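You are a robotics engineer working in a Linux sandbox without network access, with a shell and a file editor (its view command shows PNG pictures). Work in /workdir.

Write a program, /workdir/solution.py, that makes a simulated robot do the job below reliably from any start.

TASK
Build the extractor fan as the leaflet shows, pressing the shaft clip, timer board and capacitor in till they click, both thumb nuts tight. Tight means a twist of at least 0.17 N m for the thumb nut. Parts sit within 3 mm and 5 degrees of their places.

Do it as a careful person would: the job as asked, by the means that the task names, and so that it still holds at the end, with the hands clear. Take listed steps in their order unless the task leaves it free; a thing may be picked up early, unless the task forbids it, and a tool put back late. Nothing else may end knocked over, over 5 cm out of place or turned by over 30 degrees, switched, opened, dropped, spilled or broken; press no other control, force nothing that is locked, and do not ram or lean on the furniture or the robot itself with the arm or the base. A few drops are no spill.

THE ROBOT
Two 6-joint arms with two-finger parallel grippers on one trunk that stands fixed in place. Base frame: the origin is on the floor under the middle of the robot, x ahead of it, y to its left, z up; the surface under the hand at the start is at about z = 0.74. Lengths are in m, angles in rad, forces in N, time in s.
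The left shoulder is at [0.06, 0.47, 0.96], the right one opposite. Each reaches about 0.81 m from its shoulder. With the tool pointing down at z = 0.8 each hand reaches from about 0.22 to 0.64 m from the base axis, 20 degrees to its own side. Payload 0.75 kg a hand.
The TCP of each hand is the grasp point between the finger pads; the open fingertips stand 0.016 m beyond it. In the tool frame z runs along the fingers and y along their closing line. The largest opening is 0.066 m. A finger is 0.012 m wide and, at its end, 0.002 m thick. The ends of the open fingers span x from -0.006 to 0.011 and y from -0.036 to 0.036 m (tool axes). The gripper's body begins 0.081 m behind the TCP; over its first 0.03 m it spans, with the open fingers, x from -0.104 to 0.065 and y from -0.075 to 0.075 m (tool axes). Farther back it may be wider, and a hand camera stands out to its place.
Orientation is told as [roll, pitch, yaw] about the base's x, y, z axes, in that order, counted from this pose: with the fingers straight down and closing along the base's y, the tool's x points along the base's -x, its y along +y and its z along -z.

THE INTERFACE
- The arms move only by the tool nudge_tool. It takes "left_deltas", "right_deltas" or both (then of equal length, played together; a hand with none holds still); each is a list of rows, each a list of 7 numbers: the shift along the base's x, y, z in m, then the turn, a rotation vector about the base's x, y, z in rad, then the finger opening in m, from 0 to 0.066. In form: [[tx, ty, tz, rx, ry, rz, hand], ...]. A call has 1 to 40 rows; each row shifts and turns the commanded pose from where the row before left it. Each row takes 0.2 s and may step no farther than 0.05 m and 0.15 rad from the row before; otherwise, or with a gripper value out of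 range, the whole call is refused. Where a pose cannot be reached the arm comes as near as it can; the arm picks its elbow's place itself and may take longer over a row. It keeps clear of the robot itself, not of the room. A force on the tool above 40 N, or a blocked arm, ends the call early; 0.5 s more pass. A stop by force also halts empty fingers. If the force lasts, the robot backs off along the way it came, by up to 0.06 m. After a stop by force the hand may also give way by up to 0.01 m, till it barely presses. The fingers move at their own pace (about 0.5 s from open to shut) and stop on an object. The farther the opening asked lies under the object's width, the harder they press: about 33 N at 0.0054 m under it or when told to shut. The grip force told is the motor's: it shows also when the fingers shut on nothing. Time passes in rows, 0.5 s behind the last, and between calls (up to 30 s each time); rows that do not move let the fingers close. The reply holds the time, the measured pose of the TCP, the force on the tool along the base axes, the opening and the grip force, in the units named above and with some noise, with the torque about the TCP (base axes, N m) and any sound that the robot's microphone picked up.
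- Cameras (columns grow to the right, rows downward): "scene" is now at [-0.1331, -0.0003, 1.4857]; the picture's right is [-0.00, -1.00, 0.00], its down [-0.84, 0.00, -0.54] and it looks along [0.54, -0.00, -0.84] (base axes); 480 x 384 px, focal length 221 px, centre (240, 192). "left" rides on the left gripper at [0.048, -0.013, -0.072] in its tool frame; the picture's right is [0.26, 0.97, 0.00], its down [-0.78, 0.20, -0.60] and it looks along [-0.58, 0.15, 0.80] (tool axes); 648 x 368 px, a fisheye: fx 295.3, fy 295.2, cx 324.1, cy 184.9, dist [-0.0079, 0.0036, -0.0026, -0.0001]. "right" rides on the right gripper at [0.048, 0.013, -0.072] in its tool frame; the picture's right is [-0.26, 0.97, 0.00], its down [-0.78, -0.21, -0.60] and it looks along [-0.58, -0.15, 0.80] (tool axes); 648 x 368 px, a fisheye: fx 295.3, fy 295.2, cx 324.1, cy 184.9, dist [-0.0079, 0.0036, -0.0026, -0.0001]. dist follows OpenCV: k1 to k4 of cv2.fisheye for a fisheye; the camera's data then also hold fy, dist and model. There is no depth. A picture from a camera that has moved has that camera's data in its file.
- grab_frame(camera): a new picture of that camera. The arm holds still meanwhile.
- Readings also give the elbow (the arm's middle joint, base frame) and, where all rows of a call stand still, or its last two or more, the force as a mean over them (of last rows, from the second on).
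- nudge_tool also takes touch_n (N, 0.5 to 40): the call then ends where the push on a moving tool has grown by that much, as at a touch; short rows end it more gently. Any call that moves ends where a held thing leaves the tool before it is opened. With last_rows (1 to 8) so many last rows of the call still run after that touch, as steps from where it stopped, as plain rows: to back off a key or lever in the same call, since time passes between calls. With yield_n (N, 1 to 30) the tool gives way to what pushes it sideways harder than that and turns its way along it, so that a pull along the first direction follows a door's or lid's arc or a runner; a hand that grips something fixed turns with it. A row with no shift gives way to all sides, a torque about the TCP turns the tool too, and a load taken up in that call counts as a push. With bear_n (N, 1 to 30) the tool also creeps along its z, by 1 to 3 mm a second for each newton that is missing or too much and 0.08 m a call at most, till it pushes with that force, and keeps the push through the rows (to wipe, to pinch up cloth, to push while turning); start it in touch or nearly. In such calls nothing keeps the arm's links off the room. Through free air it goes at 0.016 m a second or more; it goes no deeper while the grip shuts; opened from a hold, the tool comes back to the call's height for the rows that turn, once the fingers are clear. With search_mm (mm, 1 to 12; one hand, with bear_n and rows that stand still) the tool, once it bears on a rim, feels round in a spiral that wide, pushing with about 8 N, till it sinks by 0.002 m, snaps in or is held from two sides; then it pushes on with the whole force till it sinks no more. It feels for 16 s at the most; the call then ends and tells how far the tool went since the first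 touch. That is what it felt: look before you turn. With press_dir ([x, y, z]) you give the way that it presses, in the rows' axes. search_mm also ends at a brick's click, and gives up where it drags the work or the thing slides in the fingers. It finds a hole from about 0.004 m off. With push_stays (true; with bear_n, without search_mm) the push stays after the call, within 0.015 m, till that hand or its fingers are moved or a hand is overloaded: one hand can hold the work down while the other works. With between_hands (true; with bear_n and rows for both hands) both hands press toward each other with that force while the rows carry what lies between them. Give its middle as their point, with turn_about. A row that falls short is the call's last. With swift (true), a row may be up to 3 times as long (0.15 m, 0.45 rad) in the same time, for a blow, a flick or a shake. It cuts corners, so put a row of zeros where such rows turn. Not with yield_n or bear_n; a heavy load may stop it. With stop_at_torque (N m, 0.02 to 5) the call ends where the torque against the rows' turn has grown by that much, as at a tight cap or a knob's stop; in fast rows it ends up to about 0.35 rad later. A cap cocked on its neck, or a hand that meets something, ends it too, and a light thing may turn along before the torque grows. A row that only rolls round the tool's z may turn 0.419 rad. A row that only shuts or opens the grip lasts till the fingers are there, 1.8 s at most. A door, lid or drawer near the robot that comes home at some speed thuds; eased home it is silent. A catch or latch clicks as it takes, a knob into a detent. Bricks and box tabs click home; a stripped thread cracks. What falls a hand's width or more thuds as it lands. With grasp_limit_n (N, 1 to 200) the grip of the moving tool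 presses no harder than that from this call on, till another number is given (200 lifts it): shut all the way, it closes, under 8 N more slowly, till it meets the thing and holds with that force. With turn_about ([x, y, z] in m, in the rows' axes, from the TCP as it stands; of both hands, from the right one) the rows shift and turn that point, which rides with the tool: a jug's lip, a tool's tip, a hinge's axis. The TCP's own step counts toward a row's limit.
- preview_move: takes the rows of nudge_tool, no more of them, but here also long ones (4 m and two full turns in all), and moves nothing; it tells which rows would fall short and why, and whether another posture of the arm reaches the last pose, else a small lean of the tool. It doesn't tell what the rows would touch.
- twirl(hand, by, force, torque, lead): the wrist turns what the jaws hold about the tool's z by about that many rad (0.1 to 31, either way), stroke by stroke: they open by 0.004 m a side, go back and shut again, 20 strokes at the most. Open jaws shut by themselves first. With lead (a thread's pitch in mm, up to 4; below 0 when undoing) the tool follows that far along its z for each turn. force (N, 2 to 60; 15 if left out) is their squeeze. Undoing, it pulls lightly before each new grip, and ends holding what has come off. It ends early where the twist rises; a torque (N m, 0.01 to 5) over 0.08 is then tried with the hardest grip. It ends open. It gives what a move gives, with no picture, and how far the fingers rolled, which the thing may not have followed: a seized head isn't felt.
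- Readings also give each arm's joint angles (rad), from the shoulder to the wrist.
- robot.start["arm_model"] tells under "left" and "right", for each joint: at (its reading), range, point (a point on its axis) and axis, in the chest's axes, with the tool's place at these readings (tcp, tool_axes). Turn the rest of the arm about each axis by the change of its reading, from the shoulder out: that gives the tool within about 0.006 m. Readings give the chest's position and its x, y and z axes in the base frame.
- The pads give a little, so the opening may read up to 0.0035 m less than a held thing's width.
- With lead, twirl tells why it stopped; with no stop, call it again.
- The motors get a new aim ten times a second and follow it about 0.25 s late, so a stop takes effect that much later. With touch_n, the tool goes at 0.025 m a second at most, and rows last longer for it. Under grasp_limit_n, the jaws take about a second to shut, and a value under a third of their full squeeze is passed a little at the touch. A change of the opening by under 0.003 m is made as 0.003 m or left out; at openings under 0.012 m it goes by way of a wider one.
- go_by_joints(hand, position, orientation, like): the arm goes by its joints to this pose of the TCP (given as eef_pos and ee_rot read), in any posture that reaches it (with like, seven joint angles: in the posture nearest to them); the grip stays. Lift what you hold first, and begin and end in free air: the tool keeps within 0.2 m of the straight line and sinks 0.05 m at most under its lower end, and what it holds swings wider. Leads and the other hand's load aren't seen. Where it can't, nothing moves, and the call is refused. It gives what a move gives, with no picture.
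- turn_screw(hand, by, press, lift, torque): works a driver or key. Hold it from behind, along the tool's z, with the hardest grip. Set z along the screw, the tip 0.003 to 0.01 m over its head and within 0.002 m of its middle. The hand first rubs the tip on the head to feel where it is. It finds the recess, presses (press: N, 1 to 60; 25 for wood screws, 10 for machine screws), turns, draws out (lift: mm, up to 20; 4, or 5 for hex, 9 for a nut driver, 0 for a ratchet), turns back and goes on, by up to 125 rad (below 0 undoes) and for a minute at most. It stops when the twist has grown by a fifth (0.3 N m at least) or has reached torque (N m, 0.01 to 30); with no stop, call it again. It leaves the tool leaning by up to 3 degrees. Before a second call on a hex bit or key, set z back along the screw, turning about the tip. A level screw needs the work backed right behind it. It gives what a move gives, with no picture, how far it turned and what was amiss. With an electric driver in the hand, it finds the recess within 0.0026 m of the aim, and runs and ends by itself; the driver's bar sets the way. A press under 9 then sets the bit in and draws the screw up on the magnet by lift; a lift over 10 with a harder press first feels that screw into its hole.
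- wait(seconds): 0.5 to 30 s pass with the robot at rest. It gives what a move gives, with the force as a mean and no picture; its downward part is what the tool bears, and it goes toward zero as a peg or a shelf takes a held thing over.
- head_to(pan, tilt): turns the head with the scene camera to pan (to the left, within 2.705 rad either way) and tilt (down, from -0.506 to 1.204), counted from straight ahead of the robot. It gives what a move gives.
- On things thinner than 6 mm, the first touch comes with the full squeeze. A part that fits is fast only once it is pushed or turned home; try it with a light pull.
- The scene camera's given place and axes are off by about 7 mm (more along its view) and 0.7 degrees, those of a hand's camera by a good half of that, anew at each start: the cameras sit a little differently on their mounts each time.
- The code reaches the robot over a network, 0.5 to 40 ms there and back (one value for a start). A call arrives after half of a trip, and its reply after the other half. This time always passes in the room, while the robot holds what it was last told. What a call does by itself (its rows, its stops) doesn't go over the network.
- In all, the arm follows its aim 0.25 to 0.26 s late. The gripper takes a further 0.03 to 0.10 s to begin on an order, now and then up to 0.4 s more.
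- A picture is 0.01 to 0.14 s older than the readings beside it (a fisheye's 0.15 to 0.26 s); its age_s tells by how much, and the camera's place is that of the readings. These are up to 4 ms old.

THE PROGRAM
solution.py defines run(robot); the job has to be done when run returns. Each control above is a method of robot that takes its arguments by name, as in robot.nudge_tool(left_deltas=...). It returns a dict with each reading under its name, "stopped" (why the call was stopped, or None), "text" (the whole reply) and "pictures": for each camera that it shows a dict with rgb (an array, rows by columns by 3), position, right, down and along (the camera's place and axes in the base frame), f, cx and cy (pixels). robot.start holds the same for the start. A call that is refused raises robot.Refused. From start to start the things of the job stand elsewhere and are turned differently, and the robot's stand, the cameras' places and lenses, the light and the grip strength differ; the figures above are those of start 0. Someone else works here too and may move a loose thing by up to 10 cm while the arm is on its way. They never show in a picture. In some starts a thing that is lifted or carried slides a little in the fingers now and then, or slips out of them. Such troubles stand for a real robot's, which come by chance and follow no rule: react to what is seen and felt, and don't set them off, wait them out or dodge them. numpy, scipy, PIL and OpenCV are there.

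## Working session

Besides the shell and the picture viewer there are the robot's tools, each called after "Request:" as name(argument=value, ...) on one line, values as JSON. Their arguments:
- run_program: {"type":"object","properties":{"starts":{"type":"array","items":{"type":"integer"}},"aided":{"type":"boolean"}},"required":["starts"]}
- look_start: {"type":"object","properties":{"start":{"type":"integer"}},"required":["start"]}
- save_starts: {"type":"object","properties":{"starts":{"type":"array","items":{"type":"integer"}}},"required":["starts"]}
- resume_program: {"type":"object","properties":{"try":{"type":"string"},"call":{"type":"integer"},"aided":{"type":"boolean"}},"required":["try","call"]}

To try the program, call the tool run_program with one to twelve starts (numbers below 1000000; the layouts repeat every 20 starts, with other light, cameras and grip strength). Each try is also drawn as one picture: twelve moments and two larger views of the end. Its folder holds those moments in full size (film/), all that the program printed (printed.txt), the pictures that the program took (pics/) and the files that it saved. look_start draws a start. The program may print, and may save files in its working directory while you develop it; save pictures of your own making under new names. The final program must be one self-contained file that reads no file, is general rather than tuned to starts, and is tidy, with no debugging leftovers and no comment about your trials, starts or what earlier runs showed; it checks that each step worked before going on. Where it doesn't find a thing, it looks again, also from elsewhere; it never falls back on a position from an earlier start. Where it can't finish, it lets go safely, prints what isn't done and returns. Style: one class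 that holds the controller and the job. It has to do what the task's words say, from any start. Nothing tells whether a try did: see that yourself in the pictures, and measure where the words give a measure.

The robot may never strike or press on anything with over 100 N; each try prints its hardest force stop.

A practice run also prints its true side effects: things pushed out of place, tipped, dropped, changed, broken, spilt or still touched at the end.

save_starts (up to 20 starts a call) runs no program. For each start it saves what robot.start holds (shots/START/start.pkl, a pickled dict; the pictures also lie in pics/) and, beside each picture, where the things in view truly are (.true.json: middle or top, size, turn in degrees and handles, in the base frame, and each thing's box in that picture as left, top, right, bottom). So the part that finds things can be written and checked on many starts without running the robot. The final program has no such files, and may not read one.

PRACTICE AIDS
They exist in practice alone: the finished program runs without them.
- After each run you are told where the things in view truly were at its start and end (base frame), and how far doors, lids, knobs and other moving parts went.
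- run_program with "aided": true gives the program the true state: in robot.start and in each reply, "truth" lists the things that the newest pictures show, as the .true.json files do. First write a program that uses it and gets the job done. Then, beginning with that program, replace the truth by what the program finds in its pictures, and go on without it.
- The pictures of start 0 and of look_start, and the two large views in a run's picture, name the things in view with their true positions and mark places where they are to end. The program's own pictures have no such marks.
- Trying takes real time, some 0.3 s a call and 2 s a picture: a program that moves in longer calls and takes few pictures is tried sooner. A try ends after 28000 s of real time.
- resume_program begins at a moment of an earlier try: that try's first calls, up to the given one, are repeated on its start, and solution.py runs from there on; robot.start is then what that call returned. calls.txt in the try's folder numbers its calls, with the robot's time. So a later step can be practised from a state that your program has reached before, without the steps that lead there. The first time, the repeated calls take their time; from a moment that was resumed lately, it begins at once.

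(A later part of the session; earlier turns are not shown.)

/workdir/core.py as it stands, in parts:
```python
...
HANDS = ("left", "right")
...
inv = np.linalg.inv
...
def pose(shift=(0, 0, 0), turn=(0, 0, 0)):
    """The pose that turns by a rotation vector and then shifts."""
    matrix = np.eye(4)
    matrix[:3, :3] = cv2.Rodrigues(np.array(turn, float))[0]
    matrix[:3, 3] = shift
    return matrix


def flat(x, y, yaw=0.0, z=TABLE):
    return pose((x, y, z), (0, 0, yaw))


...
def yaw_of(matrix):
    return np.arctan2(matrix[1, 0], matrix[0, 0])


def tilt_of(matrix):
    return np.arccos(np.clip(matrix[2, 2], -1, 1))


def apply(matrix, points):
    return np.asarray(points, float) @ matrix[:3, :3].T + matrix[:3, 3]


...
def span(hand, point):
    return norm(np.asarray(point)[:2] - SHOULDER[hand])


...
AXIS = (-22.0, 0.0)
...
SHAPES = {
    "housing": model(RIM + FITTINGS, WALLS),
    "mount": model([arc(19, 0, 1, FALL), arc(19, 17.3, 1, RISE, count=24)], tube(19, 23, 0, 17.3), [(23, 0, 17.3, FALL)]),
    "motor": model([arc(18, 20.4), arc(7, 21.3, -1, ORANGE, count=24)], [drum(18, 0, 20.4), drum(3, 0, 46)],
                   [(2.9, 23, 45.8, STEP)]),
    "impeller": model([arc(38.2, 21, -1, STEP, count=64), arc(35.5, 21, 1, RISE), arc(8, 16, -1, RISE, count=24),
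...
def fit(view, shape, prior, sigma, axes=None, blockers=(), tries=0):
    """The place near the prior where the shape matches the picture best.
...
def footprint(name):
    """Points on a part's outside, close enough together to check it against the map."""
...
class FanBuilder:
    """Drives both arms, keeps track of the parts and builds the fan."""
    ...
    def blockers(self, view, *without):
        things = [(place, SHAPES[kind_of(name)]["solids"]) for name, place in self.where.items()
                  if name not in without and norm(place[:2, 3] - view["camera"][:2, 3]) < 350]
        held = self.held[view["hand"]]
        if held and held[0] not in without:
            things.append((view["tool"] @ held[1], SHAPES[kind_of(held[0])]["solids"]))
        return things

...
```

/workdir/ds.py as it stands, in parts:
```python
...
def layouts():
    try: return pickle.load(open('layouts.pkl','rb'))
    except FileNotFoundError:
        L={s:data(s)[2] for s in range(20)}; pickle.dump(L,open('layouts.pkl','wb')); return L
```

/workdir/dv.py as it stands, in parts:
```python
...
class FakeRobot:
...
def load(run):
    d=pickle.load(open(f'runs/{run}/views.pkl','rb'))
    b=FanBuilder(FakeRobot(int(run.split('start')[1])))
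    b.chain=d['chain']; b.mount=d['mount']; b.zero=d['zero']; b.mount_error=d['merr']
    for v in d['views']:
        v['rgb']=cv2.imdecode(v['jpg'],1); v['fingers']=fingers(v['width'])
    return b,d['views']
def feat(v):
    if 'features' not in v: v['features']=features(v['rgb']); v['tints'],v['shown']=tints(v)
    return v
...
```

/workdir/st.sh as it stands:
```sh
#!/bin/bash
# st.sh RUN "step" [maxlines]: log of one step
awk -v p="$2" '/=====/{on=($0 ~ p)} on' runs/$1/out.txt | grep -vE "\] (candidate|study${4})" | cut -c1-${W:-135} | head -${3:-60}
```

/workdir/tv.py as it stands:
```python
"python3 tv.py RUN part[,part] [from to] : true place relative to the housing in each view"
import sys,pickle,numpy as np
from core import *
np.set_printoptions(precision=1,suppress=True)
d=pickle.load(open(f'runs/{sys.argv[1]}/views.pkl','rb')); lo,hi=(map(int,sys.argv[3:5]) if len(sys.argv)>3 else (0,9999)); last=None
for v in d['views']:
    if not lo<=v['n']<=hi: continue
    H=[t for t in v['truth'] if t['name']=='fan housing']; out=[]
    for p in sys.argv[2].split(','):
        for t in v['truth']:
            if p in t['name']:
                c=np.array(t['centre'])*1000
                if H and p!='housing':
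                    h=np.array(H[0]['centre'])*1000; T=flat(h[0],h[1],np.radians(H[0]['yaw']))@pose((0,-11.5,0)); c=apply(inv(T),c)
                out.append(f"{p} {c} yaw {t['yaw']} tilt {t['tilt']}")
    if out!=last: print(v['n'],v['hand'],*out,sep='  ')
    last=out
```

```bash
cd /workdir && cat dev/e10.py; cat t41.py; cat t33.py; for r in 022_start1 022_start4; do ./st.sh $r "install mount" 45; done
```

```text
def experiment(b):
    b.n=171
    for h in HANDS: b.resync(h)
    b.opening['left']=0.
    b.look('left')
    b.log(b.tool('left'),b.where['housing'])
    c=b.where['housing']@pose((-22,0,15))
    T=b.vantage('right',c[:3,3],0,0.2,170); b.log(T)
    T=tool_at(c[:3,3]+(-20,-110,110),1.35,0.45)
    b.travel('right',T); b.look('right')
    b.move('left',raised(b.tool('left'),8)); b.look('left'); b.look('right')
    b.park('right'); b.move('left',raised(b.tool('left'),80)); b.park('left')
    res=[]
    for y in(-150,50):
      for z in(785,810,835):
        for hd in np.arange(8)*np.pi/4:
          for lean in(0,0.4):
            T=tool_at((330,y,z),hd,lean); A=b.aim['right']
            j=postures('right',T[None])[0][0]
            if abs(j[5])>2.9: continue
            rows=[[*map(float,np.r_[(T[:3,3]-A[:3,3])/1000*(1,1,0),0,0,0]),0.02],[0,0,0,*map(float,turn_of(T@inv(A))),0.02],[0,0,float(T[2,3]-A[2,3])/1000,0,0,0,0.02]]+[[-0.005,0,0,0,0,0,0.02]]*34
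            try: r=b.robot.preview_move(right_deltas=rows)['text']
            except Exception as e: r=str(e)
            res.append((y,z,hd,lean,r))
    pickle.dump(res,open('prev.pkl','wb'))
"errors of estimates against truth: at the pick, in hand, and relative to the housing before insertion"
from dv import *
NAMES={'fan housing':'housing','draught flap':'flap','rubber motor mount':'mount','fan motor':'motor','blue impeller':'impeller','grey inlet ring':'ring','round lint filter':'filter','grille cover':'cover','red shaft clip':'clip','timer board':'board','capacitor':'capacitor','thumb nut':'nut'}
MID={'housing':(0,11.5,42),'flap':(0,0,31),'mount':(0,0,8.6),'motor':(0,0,23),'impeller':(0,0,10.5),'ring':(0,0,7),'filter':(0,0,7),'cover':(0,0,20.4),'clip':(0,0,6),'board':(5.6,0,29),'capacitor':(0,0,27),'nut':(0,0,7)}
def err(v,n,T):
    c=apply(T,MID[kind_of(n)]); E=[c-np.array(t['centre'])*1000 for t in v['truth'] if NAMES.get(t['name'])==kind_of(n)]
    return min(E,key=norm) if E else np.full(3,np.nan)
if __name__=='__main__':
  np.set_printoptions(precision=1,floatmode='fixed',sign=' ')
  for run in sys.argv[2:]:
    V=pickle.load(open(f'runs/{run}/views.pkl','rb'))['views']; print(run); rows={}
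    for v in V:
        F=dict(v.get('fits',[])); h=v['held'][v['hand']]
        for n,T in F.items():
            if n=='housing' or n in v['fitted']: continue
            r=rows.setdefault(n,{})
            if not h: r['pick']=err(v,n,T); r.pop('hand',None)
            elif 'housing' in F: r['housing']=err(v,'housing',F['housing']); r['rel']=err(v,n,T)-r['housing']
            else: r.setdefault('hand',err(v,n,T))
    for n,r in rows.items():
        if sys.argv[1]=='all' or n in sys.argv[1]: print('  %-9s'%n,*[f'{k} {x}' for k,x in r.items()])
from ds import *
import time
L=layouts()
for s in eval(sys.argv[1]):
    b=FanBuilder(FakeRobot(s)); b.where=dict(L[s]); t=time.time(); H=b.where['housing']
    b.note=lambda *a: print(s,H[:2,3].round(),round(np.degrees(yaw_of(H))),'->',*[np.round(x,1) if isinstance(x,(float,np.ndarray)) else x for x in a[1:]],'%.0fs'%(time.time()-t),flush=True)
    try: b.choose_stand()
    except b.Failed as e: print(e)
[109 267s] ===== install mount
[109 267s] route mount left 0 2.14 [318.31  30.17 744.  ] True
[113 284s] spot mount [ 1.04 -0.08 -0.2 ] [ 0.01  0.04 -0.01] found 66 match 0.56
[116 287s] spot mount [-0.48  0.16  0.6 ] [ 0.02 -0.02 -0.  ] found 55 match 0.52
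[120 292s] grip mount 4.0 17.0 [-0.48 -0.18 -0.41 -0.    0.    0.  ]
[122 294s] hold mount [ 0.72  0.22 -0.29] [-0.61 -0.2   0.12] found 54 match 0.67
[124 300s] hold mount [ 0.05  0.   -0.16] [-0.33 -0.51  0.01] found 57 match 0.70
[124 300s] spot housing [-0.05  0.33 -0.03] [-0.06 -0.06 -0.02] found 195 match 0.90
[132 309s] hold mount [ 0.81 -0.19  0.33] [0.24 1.59 0.11] found 39 match 0.48
[132 309s] hold mount [ 0.36 -0.11  1.1 ] [1.74 2.23 1.29] found 43 match 0.51
[132 309s] spot housing [-0.34  0.11  0.29] [ 0.06 -0.14 -0.03] found 103 match 0.79
[139 318s] lower [0.19 0.11 9.37] [-0.18, 0.37, 0.53]
[140 319s] lower [-0.03 -0.1   6.07] [-0.61, 1.26, 2.64]
[141 321s] lower [ 0.64 -1.23  5.48] [-0.06, 0.25, 4.0]
[142 322s] lower [ 0.93 -1.64  5.38] [-1.06, 1.3, 4.13]
[143 324s] lower [ 0.93 -1.54  5.38] [-0.57, 1.79, 4.5]
[143 324s] inserted mount [0. 0. 0.] 3.38
[144 325s] bear 6.0 [ 0.17 -0.7   3.17] [-0.94, 1.65, 5.52]
[145 327s] bear 8 [ 0.14 -0.13  2.17] [2.59, -3.77, 5.08]
[146 328s] bear 8 [ 0.18  0.67 -1.02] [-0.07, 0.18, 7.51]
[147 330s] bear 8 [ 0.27  0.58 -1.03] [1.16, -0.86, 6.26]
[148 331s] pressed mount -1.03 
[152 340s] spot housing [ 0.29 -0.55 -0.43] [-0.    0.11  0.32] found 196 match 0.81
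[160 351s] lower [0.44 0.18 6.39] [-0.28, 0.31, 1.21]
[161 352s] lower [ 0.91 -0.63  5.49] [0.21, 0.96, 2.49]
[162 354s] lower [ 0.39 -1.13  4.87] [-0.66, 0.87, 5.96]
[163 355s] bear 6.0 [0.23 0.18 2.58] [-0.62, 0.77, 4.3]
[164 357s] bear 12.0 [-1.06  1.88  0.39] [0.04, -0.17, 9.77]
[165 358s] bear 18.0 [-0.83  1.89  0.28] [-3.16, 6.15, 25.33]
[166 360s] bear 20 [-0.74  1.8   0.28] [-2.6, 5.54, 26.67]
[167 361s] bear 20 [-0.74  1.8   0.28] [-3.04, 5.86, 25.56]
[168 363s] tamped mount 0.28 
[171 366s] spot housing [0.2  0.1  0.14] [ 0.09 -0.04 -0.02] found 163 match 0.76
[171 366s] spot mount [-0.26 -0.49  0.7 ] [-0.04 -0.12 -0.  ] found 38 match 0.46
[171 366s] seated mount [ 0.1  -0.14 -0.29] 0.1
[171 366s] misfit mount 0.11 False
[171 366s] TRUE mount [-21.21  -0.13  13.  ] 310 1 H (array([299.,  19., 782.]), -179.0)
[108 255s] ===== install mount
[108 255s] route mount left 0 2.31 [335.81  23.71 744.  ] True
[112 271s] spot mount [ 0.57 -0.26 -0.71] [-0.02  0.02 -0.  ] found 60 match 0.51
[114 272s] spot mount [ 0.21 -0.2  -0.34] [ 0.01 -0.   -0.  ] found 52 match 0.50
[120 280s] grip mount 4.5 16.7 [-0.68  0.28  0.32 -0.   -0.    0.  ]
[122 282s] hold mount [0.44 0.76 0.08] [-0.47 -0.1   0.1 ] found 54 match 0.66
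[125 292s] hold mount [-0.06  0.06  0.02] [-0.29 -0.24 -0.01] found 60 match 0.73
[125 292s] spot housing [ 0.25 -0.42  0.44] [0.09 0.21 0.09] found 174 match 0.82
[133 301s] hold mount [ 0.19  0.09 -0.05] [-0.02 -0.07  0.04] found 40 match 0.49
[133 301s] hold mount [0.04 0.03 0.09] [-0.03 -0.17  0.31] found 40 match 0.48
[133 301s] spot housing [-0.    0.07  0.36] [-0.01 -0.06 -0.01] found 90 match 0.71
[141 311s] lower [-0.16 -0.55 12.22] [-1.09, 1.26, 0.69]
[142 313s] lower [-0.16 -0.74  9.62] [-0.91, 0.97, 0.37]
[143 314s] lower [-0.17 -0.34  7.33] [-0.66, 1.18, 0.82]
[144 316s] lower [ 0.23 -0.93  6.12] [-0.8, 1.64, 2.1]
[145 317s] lower [ 0.73 -1.33  5.7 ] [-1.87, 1.98, 3.82]
[146 319s] lower [ 0.52 -1.33  5.89] [-0.63, 1.1, 3.97]
[146 319s] inserted mount [0. 0. 0.] 3.89
[147 320s] bear 6.0 [0.   0.76 3.73] [0.58, -1.82, -0.37]
[148 322s] bear 8 [-0.4   1.17  0.27] [-0.57, 0.39, 5.71]
[149 324s] bear 8 [-0.39  1.27  0.27] [-0.43, 0.43, 2.03]
[150 325s] pressed mount 0.27 
[154 333s] spot housing [-0.94  2.69 -0.26] [-0.11  0.04  0.11] found 246 match 0.82
[162 344s] lower [1.12 0.76 6.68] [-0.4, 0.95, 0.81]
[163 345s] lower [ 0.81 -0.05  5.53] [0.33, -0.06, 0.86]
[164 347s] lower [ 0.91 -0.04  4.44] [0.17, 0.12, 2.17]
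[165 348s] lower [0.4  0.25 3.25] [-0.82, 1.34, 2.97]
[166 350s] lower [0.93 0.07 2.95] [-0.82, 0.95, 2.92]
[167 351s] lower [0.01 0.56 1.66] [-0.42, 1.29, 3.17]
[168 352s] lower [0.09 0.45 1.55] [-0.61, 1.92, 3.42]
[169 354s] lower [ 0.41  1.57 -0.09] [-1.07, 1.79, 2.09]
[170 355s] bear 6.0 [-0.4   0.86 -4.91] [0.4, -0.55, 4.82]
[171 357s] bear 12.0 [-1.13  0.75 -5.91] [-0.83, 1.0, 12.9]
[172 358s] tamped mount -5.91 
[175 362s] spot housing [ 0.43 -1.46  0.12] [-0.05 -0.19 -0.07] found 205 match 0.82
[175 362s] spot mount [ 0.08 -1.75  0.54] [-0.8  -0.51 -0.  ] found 59 match 0.44
[175 362s] seated mount [ 0.93 -0.4   1.3 ] 0.26
[175 362s] misfit mount 0.55 False
[175 362s] TRUE mount [-22.15   1.42  12.  ] -43 0 H (array([314.,  16., 782.]), 165.0)
```

```bash
cd /workdir && cat > t43.py <<'E'
from ds import *
L=layouts()
b=FanBuilder(FakeRobot(0)); print(b.chain['left']['range'].T)
for s in range(20):
    w=L[s]; xs={n:apply(T,footprint(n).mean(0))[:2].round() for n,T in w.items()}
    n=min(xs,key=lambda n:xs[n][0]); m=max(xs,key=lambda n:min(span(h,xs[n]) for h in HANDS))
    print(s,'H',xs['housing'],round(np.degrees(yaw_of(w['housing']))),'nearest',n,xs[n],'farthest',m,xs[m],round(min(span(h,xs[m]) for h in HANDS)),'holder',xs['holder'],round(np.degrees(yaw_of(w['holder']))))
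E
python3 t43.py; grep -m3 "out of reach" runs/022_start1/out.txt | cut -c1-420
```

```text
[[-3.05 -1.82  0.03 -3.05 -1.83 -3.05]
 [ 3.05  1.22  3.11  3.05  2.2   3.05]]
0 H [628. 126.] 81 nearest filter [ 344. -171.] farthest housing [628. 126.] 664 holder [536. -53.] -96
1 H [401. 120.] -175 nearest filter [ 374. -336.] farthest nut 1 [580.  -6.] 697 holder [ 416. -193.] -95
2 H [569.  69.] 173 nearest flap [328. -82.] farthest housing [569.  69.] 648 holder [351. -78.] -80
3 H [544.  19.] 1 nearest filter [ 271. -177.] farthest mount [649. 166.] 663 holder [ 465. -140.] -110
4 H [468. 135.] -99 nearest impeller [360. 479.] farthest capacitor [621. -40.] 707 holder [466. -88.] -80
5 H [514. 131.] -83 nearest filter [ 304. -238.] farthest mount [670. 155.] 687 holder [ 424. -105.] -110
6 H [567.  40.] 171 nearest flap [ 361. -107.] farthest clip [708. 180.] 710 holder [ 384. -103.] -80
7 H [610. 189.] -110 nearest motor [406. 340.] farthest cover [696. -97.] 737 holder [483. -82.] -70
8 H [401. 252.] -180 nearest flap [321.   3.] farthest mount [560.  -9.] 680 holder [343.   8.] -76
9 H [549.  60.] -93 nearest impeller [332. 399.] farthest cover [ 701. -212.] 691 holder [ 514. -114.] -97
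10 H [593. 178.] 72 nearest nut 1 [217. 324.] farthest cover [ 635. -125.] 671 holder [402. -13.] -92
11 H [517. 221.] 15 nearest mount [284. -43.] farthest capacitor [641. -27.] 731 holder [ 435. -161.] -96
12 H [374.  75.] 102 nearest filter [ 338. -283.] farthest clip [543.  -4.] 671 holder [ 388. -103.] -87
13 H [593.  96.] -7 nearest motor [271. 271.] farthest housing [593.  96.] 651 holder [367. -98.] -82
14 H [418. 341.] 2 nearest impeller [319. 558.] farthest cover [565. -57.] 652 holder [570. 115.] -64
15 H [512. 198.] -90 nearest nut 2 [354. 476.] farthest capacitor [587.   6.] 702 holder [413. -25.] -73
16 H [354. 134.] 88 nearest mount [323. -45.] farthest cover [ 609. -123.] 649 holder [456. -61.] -101
17 H [392.  28.] -178 nearest clip [342. 362.] farthest ring [739. 340.] 691 holder [ 459. -190.] -90
18 H [527. 113.] -90 nearest mount [279. 444.] farthest nut 1 [697. 162.] 708 holder [381. -92.] -65
19 H [372. 162.] -90 nearest capacitor [ 342. -109.] farthest cover [ 696. -102.] 735 holder [466. -17.] -112
[391 681s]   !! nudge_tool None ['right hand out of reach, approached as far as the arm can: row 4 (row 4: joint 2 at its end (1 is at the shoulder); short by 0.008 m and 0.017 rad)']
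[396 687s]   !! nudge_tool None ["right hand out of reach, approached as far as the arm can: row 5 (row 5: the arm would meet the robot's body; short by 0.016 m and 0.0 rad)"]
[397 688s]   !! nudge_tool None ["right hand out of reach, approached as far as the arm can: row 1 (row 1: the arm would meet the robot's body; short by 0.013 m and 0.017 rad)"]
```

```bash
cd /workdir && cat > t44.py <<'E'
"tilt of the fitted mount from pictures vs truth"
from dv import *
for run in ('019_start0','022_start1','022_start2','022_start3','022_start4'):
    b,V=load(run)
    for v in V:
        if 'mount' in v['fitted'] and 'motor' not in v['fitted'] and 'housing' in dict(v.get('fits',[])):
            t=[t for t in v['truth'] if 'mount' in t['name']]
            if not t: continue
            feat(v); H=dict(v['fits'])['housing']; b.where=dict(v['where']); b.where['housing']=H; b.held=v['held']
            S=H@pose((*AXIS,4))
            f=fit(v,SHAPES['mount'],S,np.array((1.,1,2,5,5,0.1)),S@pose((0,0,4)),b.blockers(v,'mount'),1500)
            e=inv(S)@f['place']
            h=[t for t in v['truth'] if 'housing' in t['name']][0]; HT=flat(h['centre'][0]*1000,h['centre'][1]*1000,np.radians(h['yaw']))@pose((0,-11.5,0))
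            print(run,v['n'],'est',apply(e,(0,0,8.6))-(0,0,8.6),'tilt %.1f'%np.degrees(tilt_of(e)),'m %.2f n %d'%(f['match'],f['found']),'true',apply(inv(HT),np.array(t[0]['centre'])*1000)-(-22,0,12.6),t[0]['tilt'])
E
python3 t44.py
```

```text
019_start0 209 est [-0.3  -0.62  3.17] tilt 3.1 m 0.52 n 71 true [1.  0.5 1.4] 4
019_start0 228 est [-0.25 -0.44  2.09] tilt 1.7 m 0.49 n 66 true [ 0.  -0.5  1.4] 4
019_start0 245 est [-0. -0. -0.] tilt 0.0 m 0.00 n 0 true [ 0.  -0.5  1.4] 4
019_start0 253 est [ 0. -0. -0.] tilt 0.0 m 0.00 n 0 true [ 0.  -0.5  1.4] 4
019_start0 293 est [-0.23  0.18  0.53] tilt 2.2 m 0.76 n 19 true [ 1.  -0.5  1.4] 4
019_start0 310 est [-0.73 -1.54 -0.47] tilt 3.6 m 0.61 n 32 true [ 1.  -0.5  1.4] 4
019_start0 318 est [-0.28 -0.22  0.34] tilt 1.8 m 0.58 n 41 true [ 1.  -0.5  1.4] 4
022_start1 152 est [-0.12 -0.04  0.88] tilt 3.2 m 0.59 n 70 true [ 0.79 -0.13  2.4 ] 6
022_start1 171 est [ 0.27 -0.13 -0.13] tilt 0.6 m 0.47 n 38 true [ 0.79 -0.13  0.4 ] 1
022_start1 185 est [0.16 0.32 0.09] tilt 3.0 m 0.60 n 36 true [ 0.79 -0.13  0.4 ] 1
022_start1 193 est [0.2  0.4  0.14] tilt 3.3 m 0.60 n 34 true [ 0.79 -0.13  0.4 ] 1
022_start1 234 est [ 0.28  0.26 -0.11] tilt 2.4 m 0.53 n 30 true [ 0.79 -0.13  0.4 ] 1
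022_start1 255 est [ 1.47 -1.42  0.35] tilt 3.7 m 0.69 n 44 true [ 0.79 -0.13  0.4 ] 1
022_start1 262 est [ 0.73 -0.43  0.51] tilt 3.8 m 0.58 n 33 true [ 0.79 -0.13  0.4 ] 1
022_start2 164 est [-0.17  0.43  1.63] tilt 1.9 m 0.58 n 77 true [ 0.  -0.5  2.4] 2
022_start2 183 est [-0.19  0.65  2.66] tilt 0.9 m 0.29 n 38 true [-3.   4.5  5.4] 15
022_start2 197 est [ 0.59  1.21 -0.84] tilt 1.2 m 0.24 n 19 true [-3.   4.5  5.4] 15
022_start2 202 est [ 0.47  1.1  -0.59] tilt 0.7 m 0.24 n 18 true [-3.   4.5  5.4] 15
022_start2 237 est [ 0.18  0.96 -1.37] tilt 2.4 m 0.24 n 19 true [-3.1   5.94  5.4 ] 15
022_start2 253 est [-1.71 -0.05 -0.39] tilt 3.7 m 0.22 n 13 true [-3.1   5.94  5.4 ] 15
022_start2 261 est [-0.73 -1.72 -0.24] tilt 3.6 m 0.34 n 17 true [-3.1   5.94  5.4 ] 15
022_start3 174 est [-0.71  0.51  3.78] tilt 1.6 m 0.60 n 80 true [-1.   0.5  4.4] 2
022_start3 200 est [-0.25  0.14  1.13] tilt 3.9 m 0.66 n 76 true [-0.8  0.1  1.4] 4
022_start3 214 est [-0.26  1.16 -0.79] tilt 3.1 m 0.32 n 14 true [-0.8  0.1  1.4] 4
022_start3 222 est [-0.72 -0.06  0.7 ] tilt 1.9 m 0.26 n 12 true [-0.8  0.1  1.4] 4
022_start3 270 est [ 0.15  2.09 -2.1 ] tilt 4.8 m 0.56 n 24 true [0.  0.5 1.4] 4
022_start3 286 est [-1.32  1.56  0.19] tilt 6.3 m 0.64 n 42 true [0.  0.5 1.4] 4
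022_start3 294 est [-1.54  1.54 -0.66] tilt 6.1 m 0.59 n 33 true [0.  0.5 1.4] 4
022_start4 154 est [-0.29  0.17  0.66] tilt 1.2 m 0.54 n 72 true [ 0.37 -0.51  2.4 ] 2
022_start4 175 est [ 0.56 -0.08  0.26] tilt 2.6 m 0.56 n 59 true [-0.15  1.42 -0.6 ] 0
022_start4 190 est [-0.32  0.88  0.23] tilt 1.1 m 0.69 n 54 true [-0.15  1.42 -0.6 ] 0
022_start4 198 est [-0.23  0.79  0.09] tilt 2.5 m 0.64 n 42 true [-0.15  1.42 -0.6 ] 0
022_start4 235 est [-0.19  0.92  0.26] tilt 2.0 m 0.64 n 45 true [ 0.11  0.46 -0.6 ] 0
022_start4 254 est [ 1.81 -1.09 -0.02] tilt 2.5 m 0.70 n 38 true [ 0.11  0.46 -0.6 ] 0
022_start4 260 est [ 1.87 -0.89 -0.8 ] tilt 3.3 m 0.63 n 33 true [ 0.11  0.46 -0.6 ] 0
```

```bash
cd /workdir && python3 - <<'E'
import pickle
V=pickle.load(open('runs/022_start4/views.pkl','rb'))['views']
seen={}
for v in V:
    for t in v['truth']:
        seen.setdefault(t['name'],t)
for t in seen.values(): print({k:x for k,x in t.items() if k not in('box',)})
E
python3 tv.py 022_start3 mount 100 300; ./st.sh 022_start3 "install mount" 70 | tail -42; tail -30 runs/022_start4/printed.txt | cut -c1-300
```

```text
{'name': 'fan housing', 'centre': [0.468, 0.135, 0.782], 'size': [0.18, 0.173, 0.084], 'yaw': -99.0, 'tilt': 0, 'foot_top_z': [0.74, 0.824]}
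{'name': 'draught flap', 'centre': [0.444, -0.092, 0.781], 'size': [0.046, 0.003, 0.062], 'yaw': -80.0, 'tilt': 0, 'foot_top_z': [0.75, 0.811]}
{'name': 'rubber motor mount', 'centre': [0.561, 0.4, 0.748], 'size': [0.046, 0.046, 0.017], 'yaw': -88.0, 'tilt': 0, 'foot_top_z': [0.74, 0.757]}
{'name': 'fan motor', 'centre': [0.444, 0.346, 0.763], 'size': [0.036, 0.036, 0.046], 'yaw': -174.0, 'tilt': 0, 'foot_top_z': [0.74, 0.786]}
{'name': 'blue impeller', 'centre': [0.36, 0.479, 0.75], 'size': [0.076, 0.076, 0.021], 'yaw': -27.0, 'tilt': 0, 'foot_top_z': [0.74, 0.761]}
{'name': 'grey inlet ring', 'centre': [0.67, 0.18, 0.747], 'size': [0.106, 0.106, 0.014], 'yaw': -167.0, 'tilt': 0, 'foot_top_z': [0.74, 0.754]}
{'name': 'round lint filter', 'centre': [0.367, -0.24, 0.747], 'size': [0.058, 0.057, 0.014], 'yaw': -122.0, 'tilt': 0, 'foot_top_z': [0.74, 0.754]}
{'name': 'grille cover', 'centre': [0.636, -0.203, 0.76], 'size': [0.187, 0.157, 0.041], 'yaw': 81.0, 'tilt': 0, 'foot_top_z': [0.74, 0.781]}
{'name': 'red shaft clip', 'centre': [0.602, 0.072, 0.746], 'size': [0.015, 0.015, 0.012], 'yaw': -177.0, 'tilt': 0, 'foot_top_z': [0.74, 0.752]}
{'name': 'timer board', 'centre': [0.485, -0.085, 0.779], 'size': [0.013, 0.05, 0.058], 'yaw': -170.0, 'tilt': 2, 'foot_top_z': [0.75, 0.808]}
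{'name': 'capacitor', 'centre': [0.621, -0.04, 0.752], 'size': [0.025, 0.025, 0.054], 'yaw': 25.0, 'tilt': 90, 'foot_top_z': [0.74, 0.765]}
{'name': 'thumb nut', 'centre': [0.484, 0.0, 0.747], 'size': [0.024, 0.023, 0.014], 'yaw': -145.0, 'tilt': 0, 'foot_top_z': [0.74, 0.754]}
{'name': 'small slotted holder', 'centre': [0.466, -0.088, 0.756], 'size': [0.08, 0.09, 0.032], 'yaw': -80.0, 'tilt': 0, 'foot_top_z': [0.74, 0.772]}
{'name': 'leaflet', 'centre': [0.856, 0.119, 0.873], 'size': [0.42, 0.193, 0.265], 'yaw': -93.0, 'tilt': 0, 'foot_top_z': [0.74, 1.005]}
{'name': 'empty fan carton', 'centre': [0.838, -0.47, 0.795], 'size': [0.22, 0.2, 0.11], 'yaw': -96.0, 'tilt': 0, 'foot_top_z': [0.74, 0.85]}
101  right  mount [335.  198.5   8. ] yaw 73.0 tilt 0
124  left  mount [337.  197.5  41. ] yaw 72.0 tilt 2
126  left  mount [166.  124.5  32. ] yaw 13.0 tilt 2
135  left  mount [165.  124.5   8. ] yaw 13.0 tilt 0
145  left  mount [165.  124.5  41. ] yaw 7.0 tilt 0
147  left  mount [-18.   -1.5  85. ] yaw 82.0 tilt 1
155  left  mount [-22.    0.5  24. ] yaw 83.0 tilt 1
174  right  mount [-23.    0.5  17. ] yaw 83.0 tilt 2
200  right  mount [-22.8   0.1  14. ] yaw 81.0 tilt 4
270  right  mount [-22.    0.5  14. ] yaw 82.0 tilt 4
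[126 288s] hold mount [ 0.03  0.08 -0.44] [-0.12  0.24  0.09] found 52 match 0.66
[130 293s] lower [-1.15  0.95  4.96] [-3.55, 2.62, 3.38]
[131 295s] lower [-0.75  0.85  4.86] [-4.53, 4.19, 6.89]
[133 298s] route mount left 0 1.99 [290.94 -32.91 744.  ] True
[135 302s] spot mount [-1.39  0.71  0.13] [-0.01  0.01 -0.01] found 66 match 0.51
[139 306s] spot mount [0.31 0.06 0.4 ] [-0.01 -0.03 -0.  ] found 55 match 0.52
[143 311s] grip mount 4.4 14.7 [ 1.87 -0.05  0.81  0.    0.01  0.  ]
[145 313s] hold mount [ 2.94  0.63 -0.45] [-0.84  0.67  0.42] found 55 match 0.66
[147 319s] hold mount [ 0.09  0.09 -0.17] [-0.25 -0.51  0.02] found 57 match 0.68
[147 319s] spot housing [-0.12  0.36 -0.02] [-0.01 -0.12  0.16] found 166 match 0.89
[155 328s] hold mount [-0.12 -0.09 -0.02] [-0.32  0.49 -0.03] found 51 match 0.61
[155 328s] spot housing [0.11 0.33 0.46] [-0.01  0.05  0.05] found 78 match 0.82
[163 338s] lower [-0.84 -0.03  9.73] [-0.59, 0.8, 0.98]
[164 340s] lower [-0.93 -0.13  6.52] [-1.27, 2.59, 2.56]
[165 341s] lower [-0.24 -0.83  5.82] [-2.06, 4.46, 5.48]
[165 341s] inserted mount [0. 0. 0.] 3.82
[166 343s] bear 6.0 [-0.63 -0.33  3.52] [1.33, -2.87, 1.34]
[167 344s] bear 8 [-0.63 -0.03  3.52] [-0.12, 0.33, 3.9]
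[168 346s] bear 8 [-0.93  0.37  3.72] [-0.26, 0.28, 4.2]
[169 347s] pressed mount 3.72 
[174 361s] spot housing [ 0.24 -0.2  -0.99] [-0.39  0.03 -0.24] found 260 match 0.82
[182 372s] lower [-0.49 -0.15  9.63] [-0.69, -0.38, 0.67]
[183 373s] lower [-0.55  0.34  7.84] [-0.49, -0.99, 0.51]
[184 375s] lower [-0.53 -0.16  6.24] [-0.28, -0.73, 1.0]
[185 376s] lower [-0.23 -0.04  5.26] [-0.79, -2.6, 3.44]
[186 378s] lower [-0.12 -0.25  4.05] [-0.19, -2.08, 3.04]
[187 379s] lower [0.65 0.7  4.02] [-0.31, -0.9, 2.53]
[188 381s] lower [0.66 0.6  3.62] [-0.12, -1.05, 2.77]
[189 382s] lower [0.56 0.5  3.32] [-0.1, -0.74, 2.16]
[190 384s] lower [0.55 0.39 3.01] [-0.32, -0.76, 1.66]
[191 386s] lower [1.23 1.36 2.49] [-0.45, -0.35, 1.11]
[192 387s] lower [0.77 0.47 1.8 ] [0.24, -1.56, 2.31]
[193 388s] lower [0.26 0.12 0.74] [-0.39, -0.65, 1.7]
[194 390s] lower [-0.26 -0.14 -0.12] [-0.07, -1.41, 2.28]
[195 391s] bear 6.0 [-1.44 -1.7  -4.58] [0.0, -0.38, 3.82]
[196 393s] bear 12.0 [-2.11 -2.76 -5.43] [-0.09, -1.52, 11.8]
[197 394s] tamped mount -5.43 
[200 398s] spot housing [-2.91 -2.06  0.62] [-0.03  0.11 -0.58] found 196 match 0.72
[200 398s] spot mount [ 0.71 -0.18 -2.2 ] [ 1.14  0.48 -0.01] found 76 match 0.57
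[200 398s] seated mount [-0.32  0.43  1.48] 1.37
[200 398s] misfit mount 0.52 False
[200 398s] TRUE mount [-22.8   0.1  14. ] 82 4 H (array([311., -23., 782.]), -1.0)
The fan is built.
```

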